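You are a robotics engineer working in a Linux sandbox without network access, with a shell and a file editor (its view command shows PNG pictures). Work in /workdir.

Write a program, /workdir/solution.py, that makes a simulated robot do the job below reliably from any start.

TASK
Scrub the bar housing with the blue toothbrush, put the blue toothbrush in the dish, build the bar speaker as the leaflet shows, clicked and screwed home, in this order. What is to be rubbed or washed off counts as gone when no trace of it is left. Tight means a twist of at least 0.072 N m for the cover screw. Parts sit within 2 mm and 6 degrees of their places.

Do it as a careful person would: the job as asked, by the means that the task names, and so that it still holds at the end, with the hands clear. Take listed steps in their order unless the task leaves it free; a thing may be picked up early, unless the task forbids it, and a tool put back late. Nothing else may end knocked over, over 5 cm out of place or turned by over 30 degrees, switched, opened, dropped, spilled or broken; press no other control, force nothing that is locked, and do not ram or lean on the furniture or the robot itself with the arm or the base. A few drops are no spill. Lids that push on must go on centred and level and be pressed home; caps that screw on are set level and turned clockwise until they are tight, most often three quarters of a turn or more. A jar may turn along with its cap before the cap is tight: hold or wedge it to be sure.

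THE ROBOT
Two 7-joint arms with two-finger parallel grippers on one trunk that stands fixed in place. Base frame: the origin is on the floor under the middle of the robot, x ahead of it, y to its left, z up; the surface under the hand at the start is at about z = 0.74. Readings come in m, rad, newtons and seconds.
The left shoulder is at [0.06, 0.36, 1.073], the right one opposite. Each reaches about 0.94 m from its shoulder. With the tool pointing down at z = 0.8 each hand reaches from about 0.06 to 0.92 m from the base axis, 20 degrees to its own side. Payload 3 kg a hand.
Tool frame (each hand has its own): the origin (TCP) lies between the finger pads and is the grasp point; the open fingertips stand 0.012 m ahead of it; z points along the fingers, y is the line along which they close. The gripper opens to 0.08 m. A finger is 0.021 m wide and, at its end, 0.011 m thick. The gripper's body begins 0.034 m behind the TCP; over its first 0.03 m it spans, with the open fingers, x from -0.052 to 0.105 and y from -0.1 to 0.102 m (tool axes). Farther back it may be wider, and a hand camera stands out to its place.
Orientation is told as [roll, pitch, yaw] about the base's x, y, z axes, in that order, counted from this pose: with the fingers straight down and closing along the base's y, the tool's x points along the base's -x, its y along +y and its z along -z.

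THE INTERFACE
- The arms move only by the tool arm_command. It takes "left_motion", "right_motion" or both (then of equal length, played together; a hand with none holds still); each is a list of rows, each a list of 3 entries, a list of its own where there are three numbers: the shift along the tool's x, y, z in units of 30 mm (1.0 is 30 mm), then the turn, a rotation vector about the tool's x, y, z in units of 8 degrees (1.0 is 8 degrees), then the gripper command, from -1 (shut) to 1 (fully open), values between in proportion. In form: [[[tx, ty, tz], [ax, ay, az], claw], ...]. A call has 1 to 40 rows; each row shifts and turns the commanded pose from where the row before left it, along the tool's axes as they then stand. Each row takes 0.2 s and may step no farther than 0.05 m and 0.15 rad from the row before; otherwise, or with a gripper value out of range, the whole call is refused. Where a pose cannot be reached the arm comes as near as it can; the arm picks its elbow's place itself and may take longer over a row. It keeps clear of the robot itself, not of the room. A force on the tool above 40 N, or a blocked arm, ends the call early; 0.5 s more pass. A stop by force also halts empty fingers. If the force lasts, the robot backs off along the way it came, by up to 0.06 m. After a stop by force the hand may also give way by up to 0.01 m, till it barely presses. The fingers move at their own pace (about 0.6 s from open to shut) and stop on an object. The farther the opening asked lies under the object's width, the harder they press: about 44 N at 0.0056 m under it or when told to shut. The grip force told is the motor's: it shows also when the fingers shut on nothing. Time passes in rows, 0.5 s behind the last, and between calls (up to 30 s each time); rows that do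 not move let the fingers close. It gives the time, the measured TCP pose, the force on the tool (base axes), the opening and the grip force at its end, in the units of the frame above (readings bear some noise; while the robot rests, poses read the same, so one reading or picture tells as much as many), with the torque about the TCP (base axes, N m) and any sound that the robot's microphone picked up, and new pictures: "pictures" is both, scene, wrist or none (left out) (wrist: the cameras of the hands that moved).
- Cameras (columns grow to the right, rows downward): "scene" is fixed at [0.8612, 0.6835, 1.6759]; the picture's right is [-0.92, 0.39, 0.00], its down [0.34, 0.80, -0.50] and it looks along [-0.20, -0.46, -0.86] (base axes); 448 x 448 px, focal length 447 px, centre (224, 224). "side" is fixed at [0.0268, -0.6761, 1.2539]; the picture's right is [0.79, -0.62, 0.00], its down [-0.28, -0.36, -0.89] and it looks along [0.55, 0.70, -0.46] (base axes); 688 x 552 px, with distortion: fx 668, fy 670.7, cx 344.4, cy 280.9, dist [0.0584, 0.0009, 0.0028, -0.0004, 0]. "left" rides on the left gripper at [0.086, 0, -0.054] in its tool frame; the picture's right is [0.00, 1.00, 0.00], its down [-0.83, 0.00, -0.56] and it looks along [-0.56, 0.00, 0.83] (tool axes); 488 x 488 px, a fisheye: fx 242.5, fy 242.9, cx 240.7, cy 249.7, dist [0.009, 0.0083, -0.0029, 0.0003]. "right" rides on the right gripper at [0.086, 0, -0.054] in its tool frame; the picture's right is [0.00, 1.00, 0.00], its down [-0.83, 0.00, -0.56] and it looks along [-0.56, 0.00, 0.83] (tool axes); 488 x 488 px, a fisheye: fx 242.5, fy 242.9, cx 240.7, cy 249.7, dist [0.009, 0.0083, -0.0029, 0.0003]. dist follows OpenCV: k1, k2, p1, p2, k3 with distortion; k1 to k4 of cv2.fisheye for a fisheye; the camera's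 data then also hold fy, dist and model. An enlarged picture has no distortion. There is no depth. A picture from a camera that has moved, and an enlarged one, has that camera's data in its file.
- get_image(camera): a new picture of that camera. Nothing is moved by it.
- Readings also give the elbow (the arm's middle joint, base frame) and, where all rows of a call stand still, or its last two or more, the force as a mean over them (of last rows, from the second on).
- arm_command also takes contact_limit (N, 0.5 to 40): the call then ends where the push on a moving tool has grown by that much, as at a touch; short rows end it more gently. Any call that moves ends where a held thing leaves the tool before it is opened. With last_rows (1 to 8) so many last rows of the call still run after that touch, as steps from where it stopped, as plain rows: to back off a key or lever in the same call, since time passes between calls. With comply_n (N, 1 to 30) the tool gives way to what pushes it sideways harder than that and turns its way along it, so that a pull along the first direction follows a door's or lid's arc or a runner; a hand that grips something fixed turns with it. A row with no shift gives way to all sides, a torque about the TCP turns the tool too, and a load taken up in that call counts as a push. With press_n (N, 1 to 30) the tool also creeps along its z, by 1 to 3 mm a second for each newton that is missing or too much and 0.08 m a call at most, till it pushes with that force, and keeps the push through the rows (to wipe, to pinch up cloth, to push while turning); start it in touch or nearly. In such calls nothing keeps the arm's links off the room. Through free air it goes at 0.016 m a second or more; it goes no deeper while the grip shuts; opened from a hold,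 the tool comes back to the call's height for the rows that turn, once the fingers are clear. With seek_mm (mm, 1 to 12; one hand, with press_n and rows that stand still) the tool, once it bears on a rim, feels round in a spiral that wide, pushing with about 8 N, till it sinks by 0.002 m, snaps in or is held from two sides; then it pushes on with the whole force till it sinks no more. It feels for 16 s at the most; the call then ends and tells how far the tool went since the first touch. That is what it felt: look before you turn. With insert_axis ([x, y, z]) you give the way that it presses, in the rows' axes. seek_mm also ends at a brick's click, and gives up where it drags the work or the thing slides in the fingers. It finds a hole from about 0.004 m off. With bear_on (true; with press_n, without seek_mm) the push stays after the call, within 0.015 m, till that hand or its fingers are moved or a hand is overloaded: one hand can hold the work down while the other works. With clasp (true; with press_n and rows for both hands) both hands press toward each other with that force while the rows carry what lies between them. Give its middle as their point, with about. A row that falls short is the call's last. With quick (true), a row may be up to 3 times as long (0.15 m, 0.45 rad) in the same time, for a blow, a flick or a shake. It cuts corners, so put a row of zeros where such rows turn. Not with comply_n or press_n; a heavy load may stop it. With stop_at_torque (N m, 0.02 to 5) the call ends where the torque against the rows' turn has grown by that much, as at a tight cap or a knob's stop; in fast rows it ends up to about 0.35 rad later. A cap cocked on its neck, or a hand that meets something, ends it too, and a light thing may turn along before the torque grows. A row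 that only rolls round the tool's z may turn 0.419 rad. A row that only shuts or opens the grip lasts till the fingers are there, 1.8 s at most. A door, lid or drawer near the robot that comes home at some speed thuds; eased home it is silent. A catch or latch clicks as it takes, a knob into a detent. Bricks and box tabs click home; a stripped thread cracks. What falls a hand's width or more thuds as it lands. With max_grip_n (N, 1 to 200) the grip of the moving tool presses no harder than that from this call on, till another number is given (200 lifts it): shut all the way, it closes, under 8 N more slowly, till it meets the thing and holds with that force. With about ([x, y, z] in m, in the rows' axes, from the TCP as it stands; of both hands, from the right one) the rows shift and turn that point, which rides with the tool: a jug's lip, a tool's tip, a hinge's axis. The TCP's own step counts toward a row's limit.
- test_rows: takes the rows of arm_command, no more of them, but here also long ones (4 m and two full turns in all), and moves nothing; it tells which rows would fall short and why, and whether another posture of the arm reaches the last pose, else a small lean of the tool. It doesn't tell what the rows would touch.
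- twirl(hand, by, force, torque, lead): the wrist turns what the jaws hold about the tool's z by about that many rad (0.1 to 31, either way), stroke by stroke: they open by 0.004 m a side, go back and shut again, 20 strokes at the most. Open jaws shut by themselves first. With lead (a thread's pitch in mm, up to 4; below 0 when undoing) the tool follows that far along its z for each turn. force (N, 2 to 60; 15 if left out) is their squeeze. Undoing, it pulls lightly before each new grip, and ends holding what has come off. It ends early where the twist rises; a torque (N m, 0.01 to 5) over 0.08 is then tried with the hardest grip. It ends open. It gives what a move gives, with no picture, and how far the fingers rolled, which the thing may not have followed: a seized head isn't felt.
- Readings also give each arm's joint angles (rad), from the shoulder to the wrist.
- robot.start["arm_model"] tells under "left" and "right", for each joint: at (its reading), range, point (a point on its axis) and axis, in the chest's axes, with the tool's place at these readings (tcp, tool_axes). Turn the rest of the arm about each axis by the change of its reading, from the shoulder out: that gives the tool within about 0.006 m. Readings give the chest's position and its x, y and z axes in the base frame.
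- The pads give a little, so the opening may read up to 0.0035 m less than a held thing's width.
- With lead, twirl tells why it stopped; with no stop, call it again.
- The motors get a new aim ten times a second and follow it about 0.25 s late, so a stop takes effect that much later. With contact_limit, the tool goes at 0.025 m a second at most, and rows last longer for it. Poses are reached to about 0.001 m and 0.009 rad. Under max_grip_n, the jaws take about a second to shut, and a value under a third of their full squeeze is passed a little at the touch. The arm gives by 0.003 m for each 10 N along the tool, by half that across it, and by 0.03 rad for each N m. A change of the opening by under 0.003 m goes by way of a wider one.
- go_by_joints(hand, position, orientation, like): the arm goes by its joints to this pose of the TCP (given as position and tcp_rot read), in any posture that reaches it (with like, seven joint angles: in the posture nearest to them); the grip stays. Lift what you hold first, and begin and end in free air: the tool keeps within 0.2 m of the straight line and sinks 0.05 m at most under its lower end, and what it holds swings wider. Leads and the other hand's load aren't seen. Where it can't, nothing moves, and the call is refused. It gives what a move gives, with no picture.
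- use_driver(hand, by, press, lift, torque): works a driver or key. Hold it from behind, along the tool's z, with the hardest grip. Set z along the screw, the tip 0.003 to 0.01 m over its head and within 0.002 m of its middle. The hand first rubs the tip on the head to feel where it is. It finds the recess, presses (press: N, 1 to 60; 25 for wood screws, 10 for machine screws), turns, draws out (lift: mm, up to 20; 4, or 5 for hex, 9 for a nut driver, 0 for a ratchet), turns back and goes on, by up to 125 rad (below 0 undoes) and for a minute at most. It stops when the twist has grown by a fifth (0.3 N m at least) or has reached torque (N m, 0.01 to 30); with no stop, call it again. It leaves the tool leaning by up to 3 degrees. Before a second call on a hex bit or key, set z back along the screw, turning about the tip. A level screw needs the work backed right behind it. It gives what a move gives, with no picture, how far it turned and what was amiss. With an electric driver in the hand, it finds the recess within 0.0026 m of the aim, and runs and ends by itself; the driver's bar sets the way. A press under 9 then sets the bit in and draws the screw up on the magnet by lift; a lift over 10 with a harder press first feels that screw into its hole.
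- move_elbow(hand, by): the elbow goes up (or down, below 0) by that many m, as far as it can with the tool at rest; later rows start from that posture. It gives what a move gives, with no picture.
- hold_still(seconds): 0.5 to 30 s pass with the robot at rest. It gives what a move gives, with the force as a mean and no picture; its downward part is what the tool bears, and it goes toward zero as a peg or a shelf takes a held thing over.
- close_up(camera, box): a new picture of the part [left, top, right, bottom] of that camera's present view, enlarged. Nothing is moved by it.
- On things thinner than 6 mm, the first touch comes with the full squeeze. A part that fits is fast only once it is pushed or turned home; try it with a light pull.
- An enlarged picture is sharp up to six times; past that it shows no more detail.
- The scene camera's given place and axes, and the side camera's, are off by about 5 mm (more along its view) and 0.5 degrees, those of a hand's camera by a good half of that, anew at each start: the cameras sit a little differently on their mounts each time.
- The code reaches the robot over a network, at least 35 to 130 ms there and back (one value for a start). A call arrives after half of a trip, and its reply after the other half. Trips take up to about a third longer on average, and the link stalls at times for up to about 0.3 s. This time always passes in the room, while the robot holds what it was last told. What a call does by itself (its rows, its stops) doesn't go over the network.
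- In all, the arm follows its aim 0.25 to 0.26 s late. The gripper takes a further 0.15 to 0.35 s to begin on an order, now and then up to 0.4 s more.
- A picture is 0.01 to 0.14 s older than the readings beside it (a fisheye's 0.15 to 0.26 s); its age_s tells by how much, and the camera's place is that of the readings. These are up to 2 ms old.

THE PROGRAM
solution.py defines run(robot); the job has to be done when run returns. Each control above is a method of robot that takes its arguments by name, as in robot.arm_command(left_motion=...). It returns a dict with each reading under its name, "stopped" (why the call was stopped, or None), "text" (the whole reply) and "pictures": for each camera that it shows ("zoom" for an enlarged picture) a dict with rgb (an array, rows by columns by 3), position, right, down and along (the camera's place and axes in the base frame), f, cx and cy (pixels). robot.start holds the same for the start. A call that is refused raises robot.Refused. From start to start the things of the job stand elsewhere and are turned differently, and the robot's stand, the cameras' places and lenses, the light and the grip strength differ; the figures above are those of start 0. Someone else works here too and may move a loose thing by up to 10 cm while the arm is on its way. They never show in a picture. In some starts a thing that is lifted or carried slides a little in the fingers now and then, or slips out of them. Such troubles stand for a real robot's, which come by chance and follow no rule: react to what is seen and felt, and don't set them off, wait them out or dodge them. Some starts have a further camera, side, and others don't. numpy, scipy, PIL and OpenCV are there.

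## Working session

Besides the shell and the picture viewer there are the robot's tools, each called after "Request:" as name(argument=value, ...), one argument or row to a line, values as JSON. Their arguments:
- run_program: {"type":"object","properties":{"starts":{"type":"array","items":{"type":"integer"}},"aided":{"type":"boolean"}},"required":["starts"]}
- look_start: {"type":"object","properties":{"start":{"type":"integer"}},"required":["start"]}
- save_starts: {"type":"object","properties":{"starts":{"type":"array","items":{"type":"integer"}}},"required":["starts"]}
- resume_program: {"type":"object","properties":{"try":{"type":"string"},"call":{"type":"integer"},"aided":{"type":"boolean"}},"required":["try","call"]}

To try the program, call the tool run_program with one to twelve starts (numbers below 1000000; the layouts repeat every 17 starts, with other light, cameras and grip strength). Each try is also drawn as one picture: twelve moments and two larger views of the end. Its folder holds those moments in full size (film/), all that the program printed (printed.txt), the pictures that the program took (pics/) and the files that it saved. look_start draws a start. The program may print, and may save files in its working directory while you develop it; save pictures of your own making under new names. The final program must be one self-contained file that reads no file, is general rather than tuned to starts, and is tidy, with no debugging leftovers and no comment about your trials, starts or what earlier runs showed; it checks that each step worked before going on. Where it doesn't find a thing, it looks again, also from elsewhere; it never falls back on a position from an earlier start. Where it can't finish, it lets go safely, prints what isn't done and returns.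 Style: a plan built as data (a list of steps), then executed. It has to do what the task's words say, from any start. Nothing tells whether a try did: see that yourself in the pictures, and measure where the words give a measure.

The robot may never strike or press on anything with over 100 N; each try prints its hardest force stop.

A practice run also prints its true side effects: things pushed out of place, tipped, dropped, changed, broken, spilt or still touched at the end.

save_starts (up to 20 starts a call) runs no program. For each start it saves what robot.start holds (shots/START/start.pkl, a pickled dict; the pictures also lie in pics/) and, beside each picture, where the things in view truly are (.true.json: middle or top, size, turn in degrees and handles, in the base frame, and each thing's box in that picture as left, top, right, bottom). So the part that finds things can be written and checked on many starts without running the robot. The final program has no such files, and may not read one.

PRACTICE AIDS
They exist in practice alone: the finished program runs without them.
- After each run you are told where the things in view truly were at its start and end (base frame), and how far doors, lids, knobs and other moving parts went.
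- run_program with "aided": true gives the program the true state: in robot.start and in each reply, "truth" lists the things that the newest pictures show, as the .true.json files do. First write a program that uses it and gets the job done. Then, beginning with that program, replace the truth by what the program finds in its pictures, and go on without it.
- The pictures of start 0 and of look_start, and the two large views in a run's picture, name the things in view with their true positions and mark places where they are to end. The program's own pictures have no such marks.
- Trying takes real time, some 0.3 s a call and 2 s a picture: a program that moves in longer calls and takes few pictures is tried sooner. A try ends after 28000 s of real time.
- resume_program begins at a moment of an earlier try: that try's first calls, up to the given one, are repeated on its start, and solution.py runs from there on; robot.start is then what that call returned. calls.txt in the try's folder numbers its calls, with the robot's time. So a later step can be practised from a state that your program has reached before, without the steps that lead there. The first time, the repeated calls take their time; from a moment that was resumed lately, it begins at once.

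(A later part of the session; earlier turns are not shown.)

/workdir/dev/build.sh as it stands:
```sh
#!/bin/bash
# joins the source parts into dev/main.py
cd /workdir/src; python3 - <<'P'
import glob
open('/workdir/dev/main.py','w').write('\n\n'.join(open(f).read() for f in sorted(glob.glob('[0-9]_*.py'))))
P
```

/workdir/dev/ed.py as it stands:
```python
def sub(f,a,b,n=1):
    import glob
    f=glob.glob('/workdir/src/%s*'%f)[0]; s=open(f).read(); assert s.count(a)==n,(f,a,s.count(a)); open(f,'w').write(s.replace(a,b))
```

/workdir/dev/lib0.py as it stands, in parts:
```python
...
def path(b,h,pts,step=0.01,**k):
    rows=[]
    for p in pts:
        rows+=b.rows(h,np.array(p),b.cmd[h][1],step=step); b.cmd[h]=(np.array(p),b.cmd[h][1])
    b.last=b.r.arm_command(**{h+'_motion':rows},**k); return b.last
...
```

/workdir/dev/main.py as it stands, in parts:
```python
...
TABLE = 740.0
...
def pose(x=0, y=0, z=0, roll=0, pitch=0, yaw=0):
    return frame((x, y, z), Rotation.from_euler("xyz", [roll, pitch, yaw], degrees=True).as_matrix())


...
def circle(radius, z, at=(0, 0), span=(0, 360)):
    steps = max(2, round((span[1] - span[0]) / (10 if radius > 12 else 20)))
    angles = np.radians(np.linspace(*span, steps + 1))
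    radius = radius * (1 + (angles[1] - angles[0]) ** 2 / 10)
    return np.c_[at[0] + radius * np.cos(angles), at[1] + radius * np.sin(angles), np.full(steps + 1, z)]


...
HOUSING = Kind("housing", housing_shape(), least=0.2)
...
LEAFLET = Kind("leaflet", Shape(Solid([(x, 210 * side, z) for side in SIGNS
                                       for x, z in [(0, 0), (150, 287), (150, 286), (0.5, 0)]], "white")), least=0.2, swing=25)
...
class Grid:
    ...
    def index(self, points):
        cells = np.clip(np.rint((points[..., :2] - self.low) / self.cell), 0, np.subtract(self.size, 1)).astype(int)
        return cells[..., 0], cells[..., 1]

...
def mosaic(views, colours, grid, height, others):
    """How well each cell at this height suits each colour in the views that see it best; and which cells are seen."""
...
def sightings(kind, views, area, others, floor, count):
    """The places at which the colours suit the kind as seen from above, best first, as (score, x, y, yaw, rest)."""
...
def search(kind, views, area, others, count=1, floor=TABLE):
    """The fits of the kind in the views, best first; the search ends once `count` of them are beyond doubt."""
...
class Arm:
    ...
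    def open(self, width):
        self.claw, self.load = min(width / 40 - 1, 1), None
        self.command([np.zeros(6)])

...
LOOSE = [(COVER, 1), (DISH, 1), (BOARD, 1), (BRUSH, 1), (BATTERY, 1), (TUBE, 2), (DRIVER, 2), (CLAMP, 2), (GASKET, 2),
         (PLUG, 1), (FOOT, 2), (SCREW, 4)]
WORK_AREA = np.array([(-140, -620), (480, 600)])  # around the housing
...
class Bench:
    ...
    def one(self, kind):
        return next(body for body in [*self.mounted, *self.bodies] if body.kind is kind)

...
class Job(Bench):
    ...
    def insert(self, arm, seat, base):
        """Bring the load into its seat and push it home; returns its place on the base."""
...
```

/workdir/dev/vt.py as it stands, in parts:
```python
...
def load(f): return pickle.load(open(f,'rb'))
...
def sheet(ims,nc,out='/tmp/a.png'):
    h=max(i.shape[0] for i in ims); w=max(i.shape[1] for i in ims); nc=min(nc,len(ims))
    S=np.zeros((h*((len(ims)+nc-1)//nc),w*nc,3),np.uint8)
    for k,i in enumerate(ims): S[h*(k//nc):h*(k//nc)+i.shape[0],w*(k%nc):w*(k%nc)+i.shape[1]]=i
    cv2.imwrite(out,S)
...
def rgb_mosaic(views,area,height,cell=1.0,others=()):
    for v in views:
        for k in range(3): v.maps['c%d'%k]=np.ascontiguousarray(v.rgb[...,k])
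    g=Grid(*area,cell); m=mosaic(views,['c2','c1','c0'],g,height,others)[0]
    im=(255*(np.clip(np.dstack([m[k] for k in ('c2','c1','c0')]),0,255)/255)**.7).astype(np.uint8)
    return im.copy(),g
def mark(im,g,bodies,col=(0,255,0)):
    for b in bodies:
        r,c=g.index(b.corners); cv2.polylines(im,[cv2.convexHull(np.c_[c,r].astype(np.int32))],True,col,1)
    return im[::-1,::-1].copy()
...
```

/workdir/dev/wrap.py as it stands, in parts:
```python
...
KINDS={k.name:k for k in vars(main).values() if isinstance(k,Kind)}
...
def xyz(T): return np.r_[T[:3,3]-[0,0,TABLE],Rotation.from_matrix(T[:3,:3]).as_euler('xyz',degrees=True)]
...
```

```bash
cd /workdir; export OMP_NUM_THREADS=1; bash dev/build.sh; (timeout 550 python3 dev/plan.py 0 1 2 3 4 5 6 7 8 > /tmp/p1.txt 2>&1 &) ; timeout 550 python3 dev/plan.py 9 10 11 12 13 14 15 16 > /tmp/p2.txt 2>&1; sleep 5; cat /tmp/p1.txt /tmp/p2.txt
```

```text
0 toothbrush [247. 162.   0.   0.   0.  -0.] NONE 0.5s
    aside [  3. 480.] none 0.3s
0 brush TypeError("'NoneType' object is not subscriptable")
0 battery [  41. -312.    4.  -14.   -0.   72.] right [16.  0. 23.  0. -0.  0.] open 32 cost 11.4 tool [-14.  -0.  72.] 2.7s
0 clamp [368. 307.  -0.   0.   0. 140.] left [  2. -17.  29.  10.  10.  90.] open 26 cost 19.9 tool [  10.   10. -130.] 0.4s
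0 driver at [553.5 251. ] cost 2.5 [0. 0. 0.]
0 done 11s
1 toothbrush [247. 154.   9.  -0.  -0.  -0.] left [  0.  22.  14.   0.  -4. -90.] open 22 cost 9.9 tool [  0.  -4. -90.] 0.4s
1 battery [  20. -302.    8.   -0.   -0.  112.] right [16.  0. 23.  0. -0.  0.] open 32 cost 10.2 tool [ -0.  -0. 112.] 5.2s
1 main board [ -59. -330.   -0.    0.    0.  -84.] right [-9. 16. 20.  0. -0. 90.] open 26 cost 8.4 tool [ 0. -0.  6.] 0.4s
1 blue plug [441. 442.   0.   0.  -0. -32.] left [ -1.   0.  21.   0. -10.   0.] open 32 cost 10.7 tool [  0. -10. -32.] 0.3s
1 clamp [363.  68.   3.   0. -17.   1.] NONE 0.3s
    aside [117. 398.] none 0.2s
1 clamp [ 362. -160.    0.    0.    0.    0.] NONE 0.2s
    aside [   9. -544.] none 0.2s
1 screw [ -57. -319.    2.   79.   -0.  -89.] left [ 0.  9. 18. -0. 75. 90.] open 19 cost 9.8 tool [-0. -4.  1.] 1.1s
1 done 14s
2 toothbrush [245. 155.   0.  -0.  -0.  -0.] left [ -1.  22.  18.  10.  -4. -90.] open 22 cost 24.4 tool [ 10.  -4. -90.] 0.3s
2 dish cost inf
2 battery [  38. -354.   -0.   -0.    0.  139.] right [-16.  -0.  23.   0.  -0. 180.] open 32 cost 10.2 tool [  0.  -0. -41.] 5.4s
2 clamp [332.  -1.   0.   0.   0.   4.] NONE 0.3s
    aside [ -11. -470.] none 0.3s
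2 screw [ 321. -440.   -0.    0.   -0.   -0.] right [ -6.  -3.  20.   5. -20.  15.] open 19 cost 21.1 tool [  5. -20.  15.] 1.5s
2 done 14s
3 toothbrush [246. 158.   0.  -0.  -0.   0.] left [  0.  22.  14.   0.  -4. -90.] open 22 cost 11.3 tool [  0.  -4. -90.] 0.2s
3 dish cost inf
3 battery [ 316. -384.   -0.    0.   -0.    3.] NONE 0.9s
    aside [  19. -546.] none 1.0s
3 screw [ 332. -271.    6.   81.   -0.   -4.] NONE 0.5s
    aside [ -33. -486.] none 0.5s
3 done 9s
4 toothbrush [248. 160.   9.  -0.   0.  -0.] left [ -1.  24.  18.   5. -20. -90.] open 22 cost 17.7 tool [  5. -20. -90.] 0.3s
4 dish cost 10.4
4 battery [  41. -416.   -0.   -0.   -0.   29.] right [16.  0. 23.  0. -0.  0.] open 32 cost 10.3 tool [-0. -0. 29.] 3.8s
4 blue plug [ 138. -426.    2.   -6.    5.  149.] right [ -1.   1.  26. -10.  30.   0.] open 32 cost 18.2 tool [-17.  35. 146.] 0.4s
4 no screw
4 done 10s
5 toothbrush [247. 154.   9.  -0.  -0.  -0.] left [  0.  22.  14.   0.  -4. -90.] open 22 cost 11.8 tool [  0.  -4. -90.] 0.3s
5 battery [  38. -461.   -0.    0.    0.   43.] right [16.  0. 23.  0. -0.  0.] open 32 cost 10.2 tool [ 0.  0. 43.] 3.9s
5 blue plug [431. 443.   9.  -0.   0. 147.] NONE 0.2s
    aside [ 55. 322.] none 0.2s
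5 rubber foot [ 291. -401.    0.   -0.   -0.    0.] right [  5.  -3.  22.   0. -10. 150.] open 28 cost 14.8 tool [ -0. -10. 150.] 1.9s
5 screw [ 364. -187.    6.   83.   -0.   -3.] NONE 0.5s
    aside [  -9. -490.] none 0.5s
5 driver at [553.5 251. ] cost 2.4 [0. 0. 0.]
5 done 13s
6 toothbrush [243. 160.   8.   0.   0.  -0.] left [  0.  22.  14.   0.  -4. -90.] open 22 cost 9.9 tool [ -0.  -4. -90.] 0.3s
6 dish cost 12.6
6 battery [  34. -481.   10.   -0.    0.  160.] right [-16.  -0.  23.   0.  -0. 180.] open 32 cost 10.3 tool [  0.  -0. -20.] 5.8s
6 blue plug [ -80.  -79.    6. -177.   90.  -72.] NONE 0.2s
    aside [  11. -544.] none 0.3s
6 rubber foot [ 151. -372.   -0.    0.   -0.   -0.] right [ -4.   0.  22.   0. -20.   0.] open 28 cost 13.7 tool [  0. -20.  -0.] 1.1s
6 screw [ 195. -470.    0.    0.   -0.   -0.] right [ -2.  -7.  20.   0. -20.  75.] open 19 cost 7.8 tool [  0. -20.  75.] 1.3s
6 screw [ 324. -270.    5.   81.   -0.   -3.] NONE 0.5s
    aside [  11. -544.] none 0.5s
6 done 15s
7 toothbrush [243. 165.  10.  -0.  -0.  -0.] left [ -0.  22.  14.   5.  -4. -90.] open 22 cost 15.6 tool [  5.  -4. -90.] 0.3s
7 dish cost 9.5
7 battery [  34. -273.   -0.   -0.    0.   12.] right [16.  0. 23.  0. -0.  0.] open 32 cost 10.3 tool [-0.  0. 12.] 3.9s
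7 blue plug [-107. -192.    0.    0.   -0. -131.] right [  0.  -0.  21.   0.  -0. 180.] open 32 cost 6.4 tool [-0.  0. 49.] 0.3s
7 no screw
7 no screw
7 driver at [553.5 251. ] cost 2.5 [0. 0. 0.]
7 done 10s
8 toothbrush [248. 161.  -0.   0.   0.  -0.] left [  0.  22.  14.   0.  -4. -90.] open 22 cost 12.1 tool [ -0.  -4. -90.] 0.3s
8 battery [ -65. -370.   -0.   -0.    0.   14.] right [-16.   0.  23.   0.  -0.   0.] open 32 cost 10.3 tool [-0.  0. 14.] 3.5s
8 gasket [-36. 390.   0.  -0.   0.  -0.] left [  3.  -6.  13.   0.  -0. -60.] open 68 cost 7.5 tool [ -0.  -0. -60.] 0.4s
8 no blue plug
8 done 10s
9 toothbrush [248. 157.  10.  -0.  -0.  -0.] left [  1.  22.  18.  -5.  -4. -90.] open 22 cost 8.6 tool [ -5.  -4. -90.] 0.6s
9 battery [  33. -534.   -0.    0.   -0.  133.] right [-16.  -0.  23.   0.  -0. 180.] open 32 cost 10.3 tool [ -0.   0. -47.] 5.9s
9 blue plug [445. 446.  -0.   0.  -0. -34.] NONE 0.2s
    aside [ 27. 468.] none 0.2s
9 rubber foot [ 124. -234.   -0.    0.    0.    0.] right [ -2.   7.  21.   0.  20. 105.] open 28 cost 8.6 tool [  0.  20. 105.] 1.3s
9 screw [ 163. -471.   -0.    0.   -0.   -0.] right [ -2.  -7.  20.   0. -20.  75.] open 19 cost 7.0 tool [ -0. -20.  75.] 1.2s
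9 driver at [553.5 251. ] cost 2.5 [0. 0. 0.]
9 done 15s
10 toothbrush [243. 162.  11.  -0.   0.  -0.] left [  0.  22.  18.   0.  -4. -90.] open 22 cost 7.6 tool [ -0.  -4. -90.] 0.4s
10 battery [ -39. -474.   -0.    0.   -0.  165.] right [-16.  -0.  23.   0.  -0. 180.] open 32 cost 10.3 tool [ -0.   0. -15.] 5.4s
10 main board [  94. -265.    5.   -0.    0.   19.] right [-9. 19. 19.  0. 20. 90.] open 26 cost 7.4 tool [  0.  20. 109.] 0.4s
10 blue plug [ 125. -480.   -0.   -0.   -0.  -16.] right [ -7.   0.  22.   0.  30. 180.] open 32 cost 7.8 tool [  0.  30. 164.] 0.3s
10 screw [ 357. -194.   10.   79.    0.    4.] NONE 0.6s
    aside [   9. -544.] none 0.5s
10 done 14s
11 toothbrush [247. 157.   0.  -0.  -0.  -0.] left [ -1.  22.  18.  10.  -4. -90.] open 22 cost 24.3 tool [ 10.  -4. -90.] 0.3s
11 dish cost inf
11 battery [  26. -265.   -0.   -0.   -0.  107.] right [16.  0. 23.  0. -0.  0.] open 32 cost 10.3 tool [ -0.  -0. 107.] 4.6s
11 blue plug [ 272. -300.   -0.   -0.    0.   27.] NONE 0.3s
    aside [ -37. -544.] none 0.3s
11 bass tube [288. 444.   0.   0.   0.   0.] left [ -6.   0.  33.   0. -20.   0.] open 33 cost 11.4 tool [  0. -20.  -0.] 2.1s
11 screw [  39. -365.    0.    0.    0.    0.] right [  1.  -4.  23.   0.  10. 105.] open 19 cost 8.8 tool [  0.  10. 105.] 4.4s
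11 driver at [653.5 201. ] cost 11.1 [ 2.8 -2.8 -0.1]
11 done 18s
12 toothbrush [243. 165.  11.  -0.   0.  -0.] left [  0.  22.  18.   0.  -4. -90.] open 22 cost 10.9 tool [ -0.  -4. -90.] 0.3s
12 battery [  31. -297.    2.   -0.    2.  117.] right [16.  0. 23.  0. -0.  0.] open 32 cost 10.4 tool [ -0.   2. 117.] 5.1s
12 main board [ 230. -472.    0.   -0.   -0.   69.] right [-10.   7.  22.   5.  38. -90.] open 26 cost 20.1 tool [  5.  38. -21.] 0.5s
12 blue plug [  65. -434.    0.   -0.   -0.  -63.] right [ -1.   0.  21.   0.  10. 180.] open 32 cost 8.1 tool [  0.  10. 117.] 0.3s
12 clamp [ 357. -158.    3.   -2.  -19.    3.] NONE 0.3s
    aside [  11. -544.] none 0.3s
12 rubber foot [ -33. -233.    9.   90.    0.   -2.] right [ 0.  9. 19. -0. 75. 90.] open 28 cost 11.6 tool [  0. -15.  88.] 0.6s
12 screw [ 340. -224.    3.   79.   -0.  -62.] NONE 0.6s
    aside [  11. -544.] none 0.6s
12 done 14s
13 toothbrush [250. 161.   0.  -0.  -0.   0.] left [  0.  22.  14.   0.  -4. -90.] open 22 cost 10.4 tool [  0.  -4. -90.] 0.2s
13 dish cost inf
13 battery [ 187. -515.    2.   -7.   -1.   68.] right [-16.   0.  23.   0.  -0.   0.] open 32 cost 10.9 tool [-7. -1. 68.] 3.7s
13 main board [ -66. -280.   -0.   -0.    0. -156.] right [-9. 16. 20.  0. -0. 90.] open 26 cost 9.1 tool [  0.   0. -66.] 0.4s
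13 blue plug [429. 448.   9.  -0.   0. 150.] NONE 0.2s
    aside [ 21. 472.] none 0.2s
13 clamp [ 351. -148.    5.    3.  -33.   -3.] NONE 0.3s
    aside [   7. -542.] none 0.2s
13 rubber foot [ 118. -243.    2.   44.   -0.  177.] right [ -1.   5.  22.   0. -10. -75.] open 28 cost 16.1 tool [ 12.  32. 104.] 0.7s
13 screw [ 154. -243.   -0.   -0.   -0.   -0.] right [ -7.   0.  20.   0.  20. 180.] open 19 cost 12.5 tool [   0.   20. -180.] 0.9s
13 screw [ -27. -474.    3.   79.    0. -118.] right [ 0.  8. 21. -0. 75. 90.] open 19 cost 11.2 tool [  0.  -4. -28.] 0.4s
13 screw [ 321. -608.    0.   -0.    0.   -0.] right [  1.   4.  23. -15. -20.  30.] open 19 cost 27.5 tool [-15. -20.  30.] 3.7s
13 done 15s
14 toothbrush [250. 157.   0.  -0.  -0.  -0.] left [ -1.  22.  18.   5.  -4. -90.] open 22 cost 16.6 tool [  5.  -4. -90.] 0.2s
14 dish cost inf
14 battery [   7. -547.    2.    1.   -2.  165.] right [-16.  -0.  23.   0.  -0. 180.] open 32 cost 10.4 tool [ -1.   2. -15.] 5.4s
14 screw [332. 205.  10.  79.  -0. 178.] NONE 0.5s
    aside [ 41. 466.] none 0.4s
14 screw [335.  56.   9.  79.   0.  -3.] NONE 0.5s
    aside [ 41. 466.] none 0.5s
14 done 13s
15 toothbrush [247. 161.   0.   0.   0.  -0.] left [  0.  22.  14.   0.  -4. -90.] open 22 cost 11.3 tool [ -0.  -4. -90.] 0.3s
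15 dish cost inf
15 battery [-101.  -79.   -0.   -0.    0.   86.] right [16.  0. 23.  0. -0.  0.] open 32 cost 16.3 tool [-0.  0. 86.] 4.2s
15 main board [ 140. -278.   -0.   -0.    0. -175.] NONE 0.2s
    aside [ -49. -558.] none 0.2s
15 driver [363. 309.  -0.   0.   0. 139.] left [ 2.  2. 29. -0. 38. 45.] open 46 cost 11.5 tool [   0.   38. -176.] 0.4s
15 screw [360. 160.   9.  79.  -0. 179.] NONE 0.5s
    aside [ 37. 470.] none 0.5s
15 done 12s
16 toothbrush [245. 161.   0.  -0.  -0.  -0.] left [ -1.  22.  18.   5.  -4. -90.] open 22 cost 16.3 tool [  5.  -4. -90.] 0.2s
16 battery [ 202. -506.    2.   -8.    1.   11.] right [-21.   0.  23.   0.  45. 180.] open 32 cost 20.9 tool [  12.   43. -160.] 1.3s
16 no blue plug
16 screw [ -61. -508.    2.   79.   -0.  119.] NONE 0.9s
    aside [  15. -546.] [  0.  11.   7.  -0. -75. -90.] open 19 cost 10.3 0.3s
16 done 9s
```

```bash
cd /workdir; cat dev/lay.py; cat dev/vt.py; cat dev/pv.py; cat /tmp/f1.py; ls runs | tail -30
```

```text
"""lay.py : searches the old surveys of all layouts once, and keeps the bodies"""
import sys; sys.path.insert(0,'/workdir/dev')
import wrap; from wrap import *
import vt
class Fake:
    def __init__(s,n): s.start=pickle.load(open(f'/workdir/shots/{n}/start.pkl','rb'))
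for s in map(int,sys.argv[1:]):
    t=time.time(); views,truth,H=vt.survey(s); job=Job(Fake(s))
    job.mounted=[Body(HOUSING,pose(*H[:2],TABLE))]; job.bodies=[Body(NEST,pose(*H[:2],TABLE)),*job.mounted]
    job.area=mat_area(views,H[:2]+WORK_AREA); job.note(TOOL_BLOCK,1,views); job.note(LEAFLET,1,views,H[:2]+BACKGROUND); job.note_drivers(views); job.ground=TABLE+LOW
    for kind,count in LOOSE:
        n=len(job.note(kind,count,views))
        if n<count: print(s,'missing',kind.name,count-n,'leads',[(xyz(b.pose)-np.r_[H[:2],0,0,0,0]).round(0).tolist() for b in job.leads if b.kind is kind])
    job.note_litter(views,*job.area)
    for v in views: v.raw=None
    job.views=views
    pickle.dump((job,truth),open(f'/tmp/lay/{s}.pkl','wb')); print(s,'%.0fs'%(time.time()-t),flush=True)
"""vision tools for development"""
import sys,glob,pickle,time; sys.path.insert(0,'/workdir/dev')
from main import *
import main
from scipy.optimize import least_squares
np.set_printoptions(precision=2,suppress=True,linewidth=170)
def load(f): return pickle.load(open(f,'rb'))
CAL={'left':([-0.4,1,-1.2],[-2.1,-1.4,-0.5],[0.71,0.76,0.04]),'right':([0.9,-0.6,2.1],[1.7,0.9,-2.1],[1.78,-0.53,0.38])}
def camera_of(p):
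    u,_,v=np.linalg.svd(np.array([p['right'],p['down'],p['along']]).T); return frame(p['position']*1000,u@v)
def old(f,hand=None,cal=True,opening=80,mat=None):
    """a view from an earlier experiment on start 0"""
    p=load(f if f.endswith('.pkl') else '/workdir/runs/%s_start0/%s.pkl'%tuple(f.split('/')))
    hand=hand or p.get('hand') or ('left' if 'left' in f else 'right'); C=camera_of(p); m=MOUNT
    if cal:
        t,r,b=map(np.array,CAL[hand]); C=frame(b)@C; m=MOUNT@nudged(np.eye(4),np.r_[t,np.degrees(r/1000)]); p['cx']+=.5; p['cy']+=.5
    if 'open' in p: opening=p['open'][hand]*1000
    v=View(p,Eye(m,np.float32([-.2,.12,4.9]) if mat is None else mat),C@inv(MOUNT),opening); v.name=f[-14:]; v.raw=p
    return v
def draw(v,bodies,others=(),px=None,gamma=.6,crop=None,spacing=6):
    k=(px or 488)/488; o=np.zeros(2); im=v.rgb
    if crop:
        c,s=v.project(bodies[0].middle); h=crop*s; o=c-h; k=(px or 488)/2/h
    im=cv2.warpAffine(im,np.array([[k,0,-o[0]*k],[0,k,-o[1]*k]]),(px or 488,)*2,flags=cv2.INTER_CUBIC)
    im=(255*(np.clip(im[...,::-1],0,255)/255.)**gamma).astype(np.uint8).copy()
    for n,b in enumerate(bodies):
        P=v.outline(b,[*others,*[x for x in bodies if x is not b]],spacing/k)[0]
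        if len(P):
            for u in (v.project(carried(b.pose,P))[0]-o)*k: cv2.circle(im,tuple((u*16).astype(int)),12,[(0,255,0),(255,0,255),(0,255,255)][n%3],-1,cv2.LINE_AA,4)
    cv2.putText(im,getattr(v,'name',''),(2,12),0,0.45,(0,255,255)); return im
def sheet(ims,nc,out='/tmp/a.png'):
    h=max(i.shape[0] for i in ims); w=max(i.shape[1] for i in ims); nc=min(nc,len(ims))
    S=np.zeros((h*((len(ims)+nc-1)//nc),w*nc,3),np.uint8)
    for k,i in enumerate(ims): S[h*(k//nc):h*(k//nc)+i.shape[0],w*(k%nc):w*(k%nc)+i.shape[1]]=i
    cv2.imwrite(out,S)
def xyz(T): return np.r_[T[:3,3]-[0,0,TABLE],Rotation.from_matrix(T[:3,:3]).as_euler('xyz',degrees=True)]
def dims(make,d,groups,free=None,win=1.0,spread=(2,2,.01,.01,.01,2),sig=1.5):
    """fit dimensions d (dict) of the shape make(**d); groups = [(pose, views[, spread])]"""
    d=dict(d); d0=dict(d); free=free or list(d); groups=[list(g) for g in groups]
    for share in (1,1,.7,.5,.35,.3):
        S=make(**d); K=Kind('x',S); rows=[]; J=[]
        alts=[make(**{**d,k:d[k]+.02}) for k in free]
        def pts(shape,idx):
            e=np.vstack([s.edges for s in shape.solids]+shape.lines); return e
        # move samples with the nearest corner of the base shape
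        def nodes(s): return np.vstack([np.array(x.src) for x in s.solids]+[l[:,:2].reshape(-1,3) for l in s.lines])
        N0=nodes(S); D=[(nodes(a)-N0)/.02 for a in alts]
        E=np.vstack([s.edges for s in S.solids]+S.lines); cnt=np.ceil(norm(E[:,1]-E[:,0],axis=1)/1.2).astype(int); ei=np.repeat(np.arange(len(E)),cnt)
        own=np.concatenate([[i]*len(s.edges) for i,s in enumerate(S.solids)]+[[len(S.solids)+i]*len(l) for i,l in enumerate(S.lines)])
        nown=np.concatenate([[i]*len(s.src) for i,s in enumerate(S.solids)]+[[len(S.solids)+i]*2*len(l) for i,l in enumerate(S.lines)])
        from scipy.spatial import cKDTree
        tr=cKDTree(np.c_[N0,nown*1e3]); ia=tr.query(np.c_[E[:,0],own*1e3])[1]; ib=tr.query(np.c_[E[:,1],own*1e3])[1]; ts=cKDTree(S.edges[0])
        for gi,g in enumerate(groups):
            b=Body(K,g[0])
            for v in g[1]:
                P,Dd,L=v.outline(b,[])
                if not len(P): continue
                j,m,s,L,bl=edge_equations(v,b,frame(b.middle),P,Dd,L,win*share)
                e=ei[ts.query(P)[1]]; t=(norm(P-E[e,0],axis=1)/norm(E[e,1]-E[e,0],axis=1))[:,None]
                jd=np.stack([(((1-t)*x[ia[e]]+t*x[ib[e]])@b.pose[:3,:3].T*j[:,:3]).sum(1) for x in D],1)
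                jj=np.zeros((len(P),6*len(groups))); jj[:,6*gi:6*gi+6]=j[:,:6]; rows.append((np.c_[jd,jj],m,s,L,bl))
        J,m,s,L,bl=map(np.concatenate,zip(*rows)); sp=np.r_[[sig]*len(free),np.concatenate([g[2] if len(g)>2 else spread for g in groups])]; x=np.zeros(J.shape[1])
        for _ in range(6):
            w=s*L/40/bl**2/(1+((m-J@x)/np.maximum(bl,win*share/2))**2); A=(J.T*w)@J+np.diag(sp**-2.); x=np.linalg.solve(A,(J.T*w)@m)
        for k,dx in zip(free,x): d[k]+=dx
        for gi,g in enumerate(groups):
            c=frame(Body(K,g[0]).middle); g[0]=c@nudged(np.eye(4),x[len(free)+6*gi:][:6])@inv(c)@g[0]
    sd=np.sqrt(np.diag(inv(A)))
    print(', '.join('%s=%.2f(%.2f)'%(k,d[k],e) for k,e in zip(free,sd)),'| support %.2f'%((s*np.exp(-((m-J@x)/bl)**2/8))@L/L.sum()),*[xyz(g[0]) for g in groups])
    K=Kind('x',make(**d)); return [(Body(K,g[0]),g[1]) for g in groups]
_init=Solid.__init__
def _i(self,points,*a,**k): _init(self,points,*a,**k); self.src=np.array(points,float)
Solid.__init__=_i
def show(res,px=400,nc=4,**k): sheet([draw(v,[b],px=px,**k) for b,vs in res for v in vs],nc)
def survey(s):
    d=glob.glob(f'/workdir/runs/00[89]_start{s}')[0]; st=load(f'/workdir/shots/{s}/start.pkl'); vs=[]; truth=[]
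    eyes={h:Eye(MOUNT,mat_tint(st['pictures'][h]['rgb'])) for h in ('left','right')}
    for k in range(10):
        p=load(f'{d}/s{k}.pkl'); v=View(p,eyes['left' if k<6 else 'right'],camera_of(p)@inv(MOUNT),80); v.name=f'L{s} s{k}'; v.raw=p; vs.append(v)
        for t in p['truth'] or []:
            if 'centre' in t and not any(t['name']==u['name'] and norm(np.subtract(t['centre'],u['centre']))<.004 for u in truth): truth.append(t)
    return vs,truth,p['H']*1000
def rgb_mosaic(views,area,height,cell=1.0,others=()):
    for v in views:
        for k in range(3): v.maps['c%d'%k]=np.ascontiguousarray(v.rgb[...,k])
    g=Grid(*area,cell); m=mosaic(views,['c2','c1','c0'],g,height,others)[0]
    im=(255*(np.clip(np.dstack([m[k] for k in ('c2','c1','c0')]),0,255)/255)**.7).astype(np.uint8)
    return im.copy(),g
def mark(im,g,bodies,col=(0,255,0)):
    for b in bodies:
        r,c=g.index(b.corners); cv2.polylines(im,[cv2.convexHull(np.c_[c,r].astype(np.int32))],True,col,1)
    return im[::-1,::-1].copy()
KINDS={k.name:k for k in vars(main).values() if isinstance(k,Kind)}
"""pv.py RUN name... : views (vNNN) with all fits made on them"""
import sys; sys.path.insert(0,'/workdir/dev')
import wrap; from wrap import *
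import vt
d=glob.glob('/workdir/runs/%s*'%sys.argv[1])[0]; ims=[]; px=int(os.environ.get('PX',480)); crop=float(os.environ.get('CROP',0)) or None
for n in sys.argv[2:]:
    n='v%03d'%int(n); v=pickle.load(open(f'{d}/v/{n}.pkl','rb'))
    fits=[pickle.load(open(f,'rb')) for f in sorted(glob.glob(f'{d}/v/f*_{n}_*.pkl'))] if not os.environ.get('RAW') else []
    if os.environ.get('K'): fits=[f for f in fits if os.environ['K'] in f[3].body.kind.name]
    ims.append(vt.draw(v,[f[3].body for f in fits],fits[-1][2] if len(fits)==1 else [],px=px,crop=crop if fits else None,spacing=int(os.environ.get('SP',8))))
vt.sheet(ims,int(os.environ.get('NC',4)))
import sys; sys.path.insert(0,'/workdir/dev')
import wrap; from wrap import *
import vt
def fv(run,n,kind):
    d=glob.glob(f'/workdir/runs/{run}*')[0]; v=pickle.load(open(d+'/v/v%03d.pkl'%n,'rb'))
    f=pickle.load(open(sorted(glob.glob(d+'/v/f*_v%03d_%s.pkl'%(n,kind)))[-1],'rb')); return v,f[3].body,f
def V(run,n): return pickle.load(open(glob.glob(f'/workdir/runs/{run}*')[0]+'/v/v%03d.pkl'%n,'rb'))
if __name__=='__main__':
  ims=[]
  for run,n in [('045_start22',33),('045_start22',34),('045_start22',35),('045_start22',37),('045_start25',47),('045_start28',33),('045_start28',34),('045_start28',37),('045_start28',41),('045_start28',42),('044',80),('044',81)]:
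    v,b,_=fv(run,n,'rubber_foot'); ims.append(vt.draw(v,[b],px=330,crop=17,spacing=14))
  vt.sheet(ims,6)
018_start0
019_start0
020_start0
021_start0
022_start0
023_start0
024_start0
025_start0
026_start0
027_start0
028_start0
029_start0
030_start0
031_start0
032_start0
033_start0
034_start0
035_start0
036_start0
037_start0
038_start0
039_start0
040_start0
041_start0
042_start0
043_start0
044_start0
045_start22
045_start25
045_start28
```

```bash
cd /workdir; export OMP_NUM_THREADS=1; cat > dev/layv.py <<'E'
"""layv.py layouts: mosaic with found bodies"""
import sys; sys.path.insert(0,'/workdir/dev')
import wrap; from wrap import *
import vt
ims=[]
for s in map(int,sys.argv[1:]):
    job,truth=pickle.load(open(f'/tmp/lay/{s}.pkl','rb')); H=job.one(HOUSING).pose[:2,3]
    im,g=vt.rgb_mosaic(job.views,H+WORK_AREA,TABLE+5,1.3)
    for b in job.leads:
        r,c=g.index(b.middle); cv2.circle(im,(int(c),int(r)),9,(0,0,255),1)
    im=vt.mark(im,g,job.bodies); cv2.putText(im,'L%d'%s,(5,20),0,.7,(0,255,255),2); ims.append(im)
    print(s,'area',job.area-H,'leaflet',xyz(job.one(LEAFLET).pose)-np.r_[H,0,0,0,0] if any(b.kind is LEAFLET for b in job.bodies) else None)
vt.sheet(ims,2)
E
python3 dev/layv.py 1 2 8 0
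```

```text
1 area [[-118. -617.]
 [ 462.  538.]] leaflet [365.26   7.76  -0.    -0.    -0.    -0.21]
2 area [[-118. -617.]
 [ 462.  538.]] leaflet [337.73 -30.26   0.     0.    -0.     5.4 ]
8 area [[-118. -617.]
 [ 462.  541.]] leaflet [338.34  16.67   0.     0.01   0.    -2.09]
0 area [[-118. -617.]
 [ 462.  541.]] leaflet [337.29  -4.92   0.    -0.02   0.     7.31]
```

View /tmp/a.png

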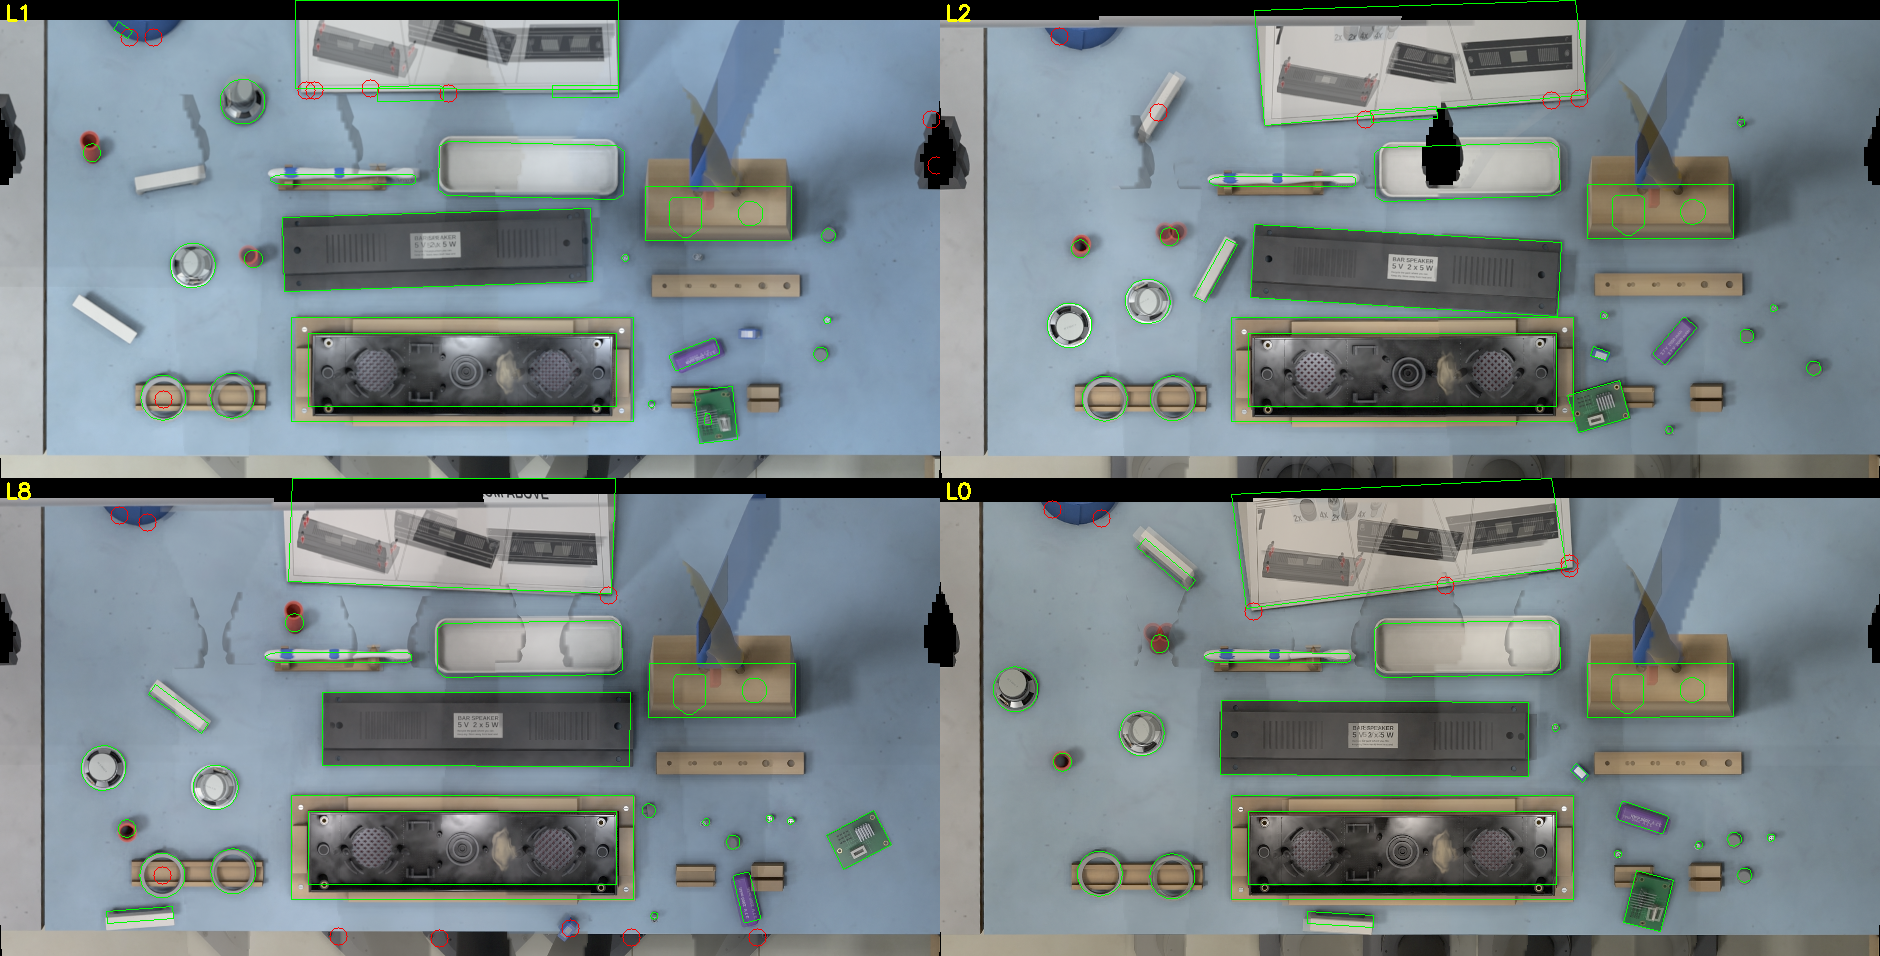

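```bash
cd /workdir; export OMP_NUM_THREADS=1; cat > /tmp/s1.py <<'E'
import sys; sys.path.insert(0,'/workdir/dev')
import wrap; from wrap import *
s=int(sys.argv[1]); kind=KINDS[sys.argv[2]]; count=int(sys.argv[3])
job,truth=pickle.load(open(f'/tmp/lay/{s}.pkl','rb')); H=job.one(HOUSING).pose[:2,3]
order=[k for k,_ in LOOSE]; others=[b for b in job.bodies if b.kind not in order[order.index(kind):]]
for sc,x,y,yaw,rest in sightings(kind,job.views,job.area,others,TABLE,count+6): print('%.2f'%sc,np.array([x,y])-H,round(yaw),xyz(rest)[3:])
for f in search(kind,job.views,job.area,others,count): print((xyz(f.body.pose)-np.r_[H,0,0,0,0]).round(0),'e%.2f c%.2f o%.2f q%.2f'%(f.edges,f.colour,f.odds,f.quality))
E
python3 /tmp/s1.py 1 clamp 2; python3 /tmp/s1.py 2 clamp 2; python3 /tmp/s1.py 1 "blue plug" 1;  python3 /tmp/s1.py 1 "screw" 4; python3 /tmp/s1.py 8 "blue plug" 1
```

```text
0.91 [357.6 166.5] 0 [0. 0. 0.]
0.83 [357.6 133.5] 0 [0. 0. 0.]
0.81 [357.6 100.4] 0 [0. 0. 0.]
0.80 [ 356.1 -159.4] 0 [0. 0. 0.]
0.79 [357.6  67.4] 0 [0. 0. 0.]
0.77 [359.1  35.9] 0 [0. 0. 0.]
0.76 [242.  382.8] 16 [0. 0. 0.]
0.74 [357.6  -0.2] 0 [0. 0. 0.]
[363.  68.   3.   0. -17.   1.] e0.49 c0.86 o0.88 q0.39
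[ 362. -160.    0.    0.    0.    0.] e0.36 c0.90 o1.00 q0.34
0.93 [129.3 243.1] 62 [0. 0. 0.]
0.77 [327.6   2.8] 0 [0. 0. 0.]
0.74 [ 345.6 -192.4] 0 [0. 0. 0.]
0.70 [338.1 313.7] 62 [0. 0. 0.]
0.69 [324.6  34.3] 0 [0. 0. 0.]
0.67 [ 344.1 -160.9] 0 [0. 0. 0.]
0.66 [323.1  65.9] 0 [0. 0. 0.]
0.65 [ 339.6 -105.3] 0 [0. 0. 0.]
[129. 243.  -0.   0.  -0.  61.] e0.68 c0.98 o1.00 q0.67
[332.  -1.   0.   0.   0.   4.] e0.40 c0.95 o1.00 q0.39
[335. 318.   0.   0.  -0.  58.] e0.42 c0.84 o0.99 q0.37
[ 351. -193.    0.   -0.    0.    4.] e0.36 c0.92 o1.00 q0.34
0.78 [441.3 441.3] 150 [-0. 90.  0.]
0.73 [436.3 385.3] 30 [-0. 90.  0.]
0.70 [433.3 444.3] 150 [0. 0. 0.]
0.66 [438.3 396.3] 120 [-0. 90.  0.]
0.66 [436.3 431.3] 150 [-0. 90.  0.]
0.62 [431.3 433.3] 60 [0. 0. 0.]
0.61 [431.3 399.3] 120 [0. 0. 0.]
0.59 [433.3 420.3] 60 [-0. 90.  0.]
0.58 [433.3 406.3] 60 [-0. 90.  0.]
0.54 [441.3 375.3] 30 [-0. 90.  0.]
0.50 [429.3 410.3] 120 [0. 0. 0.]
[441. 442.   0.   0.  -0. -32.] e0.32 c0.98 o1.00 q0.31
[432. 402.   0.   0.  -0. 179.] e0.23 c0.88 o0.92 q0.19
[432. 433.   9.  -0.   0.  61.] e0.15 c0.98 o0.87 q0.13
0.98 [ -45.8 -245.8] 0 [0. 0. 0.]
0.94 [ 145.2 -211.8] 0 [0. 0. 0.]
0.93 [  64.2 -474.8] 0 [0. 0. 0.]
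0.82 [360.2  18.2] 0 [0. 0. 0.]
0.82 [ 321.2 -607.8] 0 [0. 0. 0.]
0.81 [362.2 202.2] 180 [79.  0.  0.]
0.80 [258.2 245.2] 210 [79.  0.  0.]
0.80 [ -64.8 -318.8] 0 [0. 0. 0.]
0.79 [ 281.2 -592.8] 0 [0. 0. 0.]
0.79 [ 325.2 -609.8] 240 [79.  0.  0.]
0.78 [ 309.2 -603.8] 270 [79.  0.  0.]
0.78 [ 146.2 -305.8] 0 [0. 0. 0.]
0.78 [363.2 120.2] 180 [79.  0.  0.]
0.78 [360.2 117.2] 0 [0. 0. 0.]
0.75 [ 360.2 -109.8] 0 [0. 0. 0.]
0.73 [ 238.2 -599.8] 180 [79.  0.  0.]
0.73 [362.2 192.2] 180 [79.  0.  0.]
0.72 [362.2 186.2] 180 [79.  0.  0.]
0.72 [ 286.2 -595.8] 60 [79.  0.  0.]
0.72 [362.2 125.2] 180 [79.  0.  0.]
[  64. -474.   -0.   -0.    0.   -0.] e0.65 c0.93 o1.00 q0.61
[ 145. -212.    0.   -0.    0.   -0.] e0.56 c0.93 o1.00 q0.53
[ -45. -246.   -0.    0.    0.    0.] e0.46 c0.78 o1.00 q0.39
[ -57. -319.    2.   79.   -0.  -89.] e0.42 c0.84 o0.90 q0.34
[363. 196.   5.  82.  -0. 180.] e0.43 c0.98 o0.79 q0.34
[ 319. -607.    3.   79.   -0.   59.] e0.35 c0.96 o0.90 q0.31
[ 363.  185.    5.   80.    0. -179.] e0.24 c0.99 o0.79 q0.19
[360.  18.  -0.  -0.  -0.   0.] e0.20 c0.68 o1.00 q0.15
[365. 113.   3.  79.   0. 179.] e0.15 c0.99 o0.90 q0.14
0.79 [432.3 446.3] 150 [-0. 90.  0.]
0.72 [427.3 395.3] 30 [-0. 90.  0.]
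0.71 [423.3 447.3] 150 [0. 0. 0.]
0.66 [430.3 406.3] 120 [-0. 90.  0.]
0.64 [427.3 435.3] 60 [-0. 90.  0.]
0.62 [422.3 408.3] 120 [0. 0. 0.]
0.62 [ -92.7 -140.7] 150 [-0. 90.  0.]
0.62 [422.3 436.3] 60 [0. 0. 0.]
0.59 [424.3 421.3] 60 [-0. 90.  0.]
0.54 [420.3 425.3] 60 [0. 0. 0.]
0.49 [-101.7 -137.7] 60 [0. 0. 0.]
[ 433.  446.    0.    0.   -0. -179.] e0.32 c0.83 o1.00 q0.28
[423. 409.   0.   0.  -0. 177.] e0.31 c0.85 o0.94 q0.26<sys>:0: UserWarning: Gimbal lock detected. Setting third angle to zero since it is not possible to uniquely determine all angles.
<sys>:0: UserWarning: Gimbal lock detected. Setting third angle to zero since it is not possible to uniquely determine all angles.
```

```bash
cd /workdir; export OMP_NUM_THREADS=1; cat dev/ed.py; cat > /tmp/e1.py <<'E'
import sys; sys.path.insert(0,'/workdir/dev')
from ed import sub
sub('4','''        maps, _ = mosaic(views, colours, grid, floor + 0.8 * tops[0].heights[tops[0].colours == key].mean(), tall)
        maps = {colour: np.where(taken, 0, maps[colour]) for colour in colours}
        scores = []
''','''        maps, seen = mosaic(views, colours, grid, floor + 0.8 * tops[0].heights[tops[0].colours == key].mean(), tall)
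        blobs = cv2.connectedComponents(((maps[key] > 0.5) | ~seen).astype(np.uint8))[1]
        too_big = (np.bincount(blobs.ravel())[blobs] > 5 * counts.sum()) & (blobs > 0)
        maps, scores = {colour: maps[colour] * ~taken * np.float32(1 - 0.5 * too_big) for colour in colours}, []
''')
sub('4','others, floor, count + 3):','others, floor, count + 4):')
E
python3 /tmp/e1.py; bash dev/build.sh; (python3 /tmp/s1.py 1 clamp 2; python3 /tmp/s1.py 2 clamp 2; python3 /tmp/s1.py 1 "blue plug" 1;  python3 /tmp/s1.py 1 "screw" 4; python3 /tmp/s1.py 8 "blue plug" 1) 2>&1 | grep -v Gimbal
```

```text
def sub(f,a,b,n=1):
    import glob
    f=glob.glob('/workdir/src/%s*'%f)[0]; s=open(f).read(); assert s.count(a)==n,(f,a,s.count(a)); open(f,'w').write(s.replace(a,b))
0.76 [242.  382.8] 16 [0. 0. 0.]
0.73 [ 66.2 463.9] 140 [0. 0. 0.]
0.47 [ 85.8 489.4] 140 [0. 0. 0.]
0.47 [249.5 351.3] 16 [0. 0. 0.]
0.47 [234.5 414.3] 16 [0. 0. 0.]
0.46 [ 46.7 438.4] 140 [0. 0. 0.]
0.46 [357.6 166.5] 0 [0. 0. 0.]
0.42 [357.6 133.5] 0 [0. 0. 0.]
[ 67. 464.   0.   0.  -0. 146.] e0.89 c0.99 o1.00 q0.89
[242. 383.   0.  -0.  -0.  10.] e0.73 c0.97 o1.00 q0.72
0.93 [129.3 243.1] 62 [0. 0. 0.]
0.70 [338.1 313.7] 62 [0. 0. 0.]
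0.53 [157.9 228.1] 62 [0. 0. 0.]
0.52 [100.8 258.1] 62 [0. 0. 0.]
0.49 [311.1 330.2] 62 [0. 0. 0.]
0.46 [-112.5  -45.3] 0 [0. 0. 0.]
0.42 [366.6 298.7] 62 [0. 0. 0.]
0.39 [327.6   2.8] 0 [0. 0. 0.]
[129. 243.  -0.   0.  -0.  61.] e0.68 c0.98 o1.00 q0.67
[335. 318.   0.   0.  -0.  58.] e0.42 c0.84 o0.99 q0.37
[-115.  -47.    0.    0.   -0.    0.] e0.17 c0.61 o0.82 q0.10
0.42 [  49.3 -374.7] 0 [0. 0. 0.]
0.39 [440.3 440.3] 150 [-0. 90.  0.]
0.36 [436.3 383.3] 30 [-0. 90.  0.]
0.34 [433.3 444.3] 150 [0. 0. 0.]
0.34 [  49.3 -382.7] 120 [-0. 90.  0.]
0.32 [438.3 396.3] 120 [-0. 90.  0.]
0.32 [433.3 377.3] 30 [0. 0. 0.]
0.32 [435.3 429.3] 60 [-0. 90.  0.]
0.31 [431.3 433.3] 60 [0. 0. 0.]
0.30 [431.3 399.3] 120 [0. 0. 0.]
0.29 [432.3 418.3] 60 [-0. 90.  0.]
0.27 [  48.3 -391.7] 0 [0. 0. 0.]
0.27 [432.3 388.3] 120 [0. 0. 0.]
[  48. -372.   -0.   -0.   -0.   -1.] e0.48 c0.70 o0.79 q0.30
[434. 445.   9.  -0.   0. 146.] e0.33 c0.98 o0.69 q0.22
[436. 379.  12.  -0.  -0.  33.] e0.27 c0.93 o0.67 q0.17
[432. 402.   0.   0.  -0. 179.] e0.23 c0.88 o0.71 q0.15
0.98 [ -45.8 -245.8] 0 [0. 0. 0.]
0.94 [ 145.2 -211.8] 0 [0. 0. 0.]
0.93 [  64.2 -474.8] 0 [0. 0. 0.]
0.80 [ -64.8 -318.8] 0 [0. 0. 0.]
0.78 [ 146.2 -305.8] 0 [0. 0. 0.]
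0.66 [ -65.8 -321.8] 180 [79.  0.  0.]
0.65 [ -50.8 -246.8] 90 [79.  0.  0.]
0.65 [  64.2 -471.8] 0 [79.  0.  0.]
0.64 [  64.2 -477.8] 180 [79.  0.  0.]
0.64 [ 149.2 -210.8] 270 [79.  0.  0.]
0.63 [ 143.2 -209.8] 60 [79.  0.  0.]
0.61 [ 145.2 -214.8] 180 [79.  0.  0.]
0.59 [ -65.8 -313.8] 0 [79.  0.  0.]
0.51 [  47.2 -374.8] 0 [0. 0. 0.]
0.49 [ -63.8 -323.8] 0 [0. 0. 0.]
0.45 [ 145.2 -310.8] 0 [0. 0. 0.]
0.44 [-110.8 -117.8] 0 [0. 0. 0.]
[  64. -474.   -0.   -0.    0.   -0.] e0.65 c0.93 o1.00 q0.61
[ 145. -212.    0.   -0.    0.   -0.] e0.56 c0.93 o1.00 q0.53
[ 145. -306.    0.    0.    0.    0.] e0.53 c0.98 o1.00 q0.52
[ -45. -246.   -0.    0.    0.    0.] e0.46 c0.78 o1.00 q0.39
[ -57. -319.    2.   79.   -0.  -89.] e0.42 c0.84 o0.90 q0.34
[ -60. -322.    8.   -0.    0.   -0.] e0.44 c0.84 o0.78 q0.31
[ -63. -314.    6.   -0.    0.   -0.] e0.41 c0.70 o0.78 q0.25
[  48. -375.    2.    3.   -3.   -0.] e0.35 c0.59 o0.75 q0.19
0.62 [ -92.7 -140.7] 150 [-0. 90.  0.]
0.49 [-101.7 -137.7] 60 [0. 0. 0.]
0.39 [432.3 446.3] 150 [-0. 90.  0.]
0.36 [ -94.7 -128.7] 60 [0. 0. 0.]
0.35 [423.3 447.3] 150 [0. 0. 0.]
0.34 [431.3 401.3] 120 [-0. 90.  0.]
0.34 [423.3 397.3] 30 [0. 0. 0.]
0.33 [432.3 388.3] 150 [-0. 90.  0.]
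0.33 [-100.7 -148.7] 90 [-0. 90.  0.]
0.32 [427.3 436.3] 60 [-0. 90.  0.]
0.31 [422.3 408.3] 120 [0. 0. 0.]
0.31 [422.3 436.3] 60 [0. 0. 0.]
[ -98. -135.   -0.    0.    1.   52.] e0.43 c0.73 o0.84 q0.30
[ 433.  446.    0.    0.   -0. -179.] e0.32 c0.83 o0.78 q0.22
[423. 397.   9.  -0.   0.  32.] e0.31 c0.81 o0.69 q0.19
```

```bash
cd /workdir; export OMP_NUM_THREADS=1; cat > /tmp/e1.py <<'E'
import sys; sys.path.insert(0,'/workdir/dev')
from ed import sub
sub('4','2.5) > floor + 3)','2.5) > floor + 1.2)')
E
python3 /tmp/e1.py; bash dev/build.sh; (python3 dev/lay.py 0 1 2 3 4 5 6 7 8 > /tmp/l1.txt 2>&1 &); python3 dev/lay.py 9 10 11 12 13 14 15 16 > /tmp/l2.txt 2>&1; cat /tmp/l1.txt /tmp/l2.txt | grep -v Gimbal
```

```text
Still running in the background as job /tmp/bash_jobs.1000/4cd9c0ec9dd3 (pid 7586).
```

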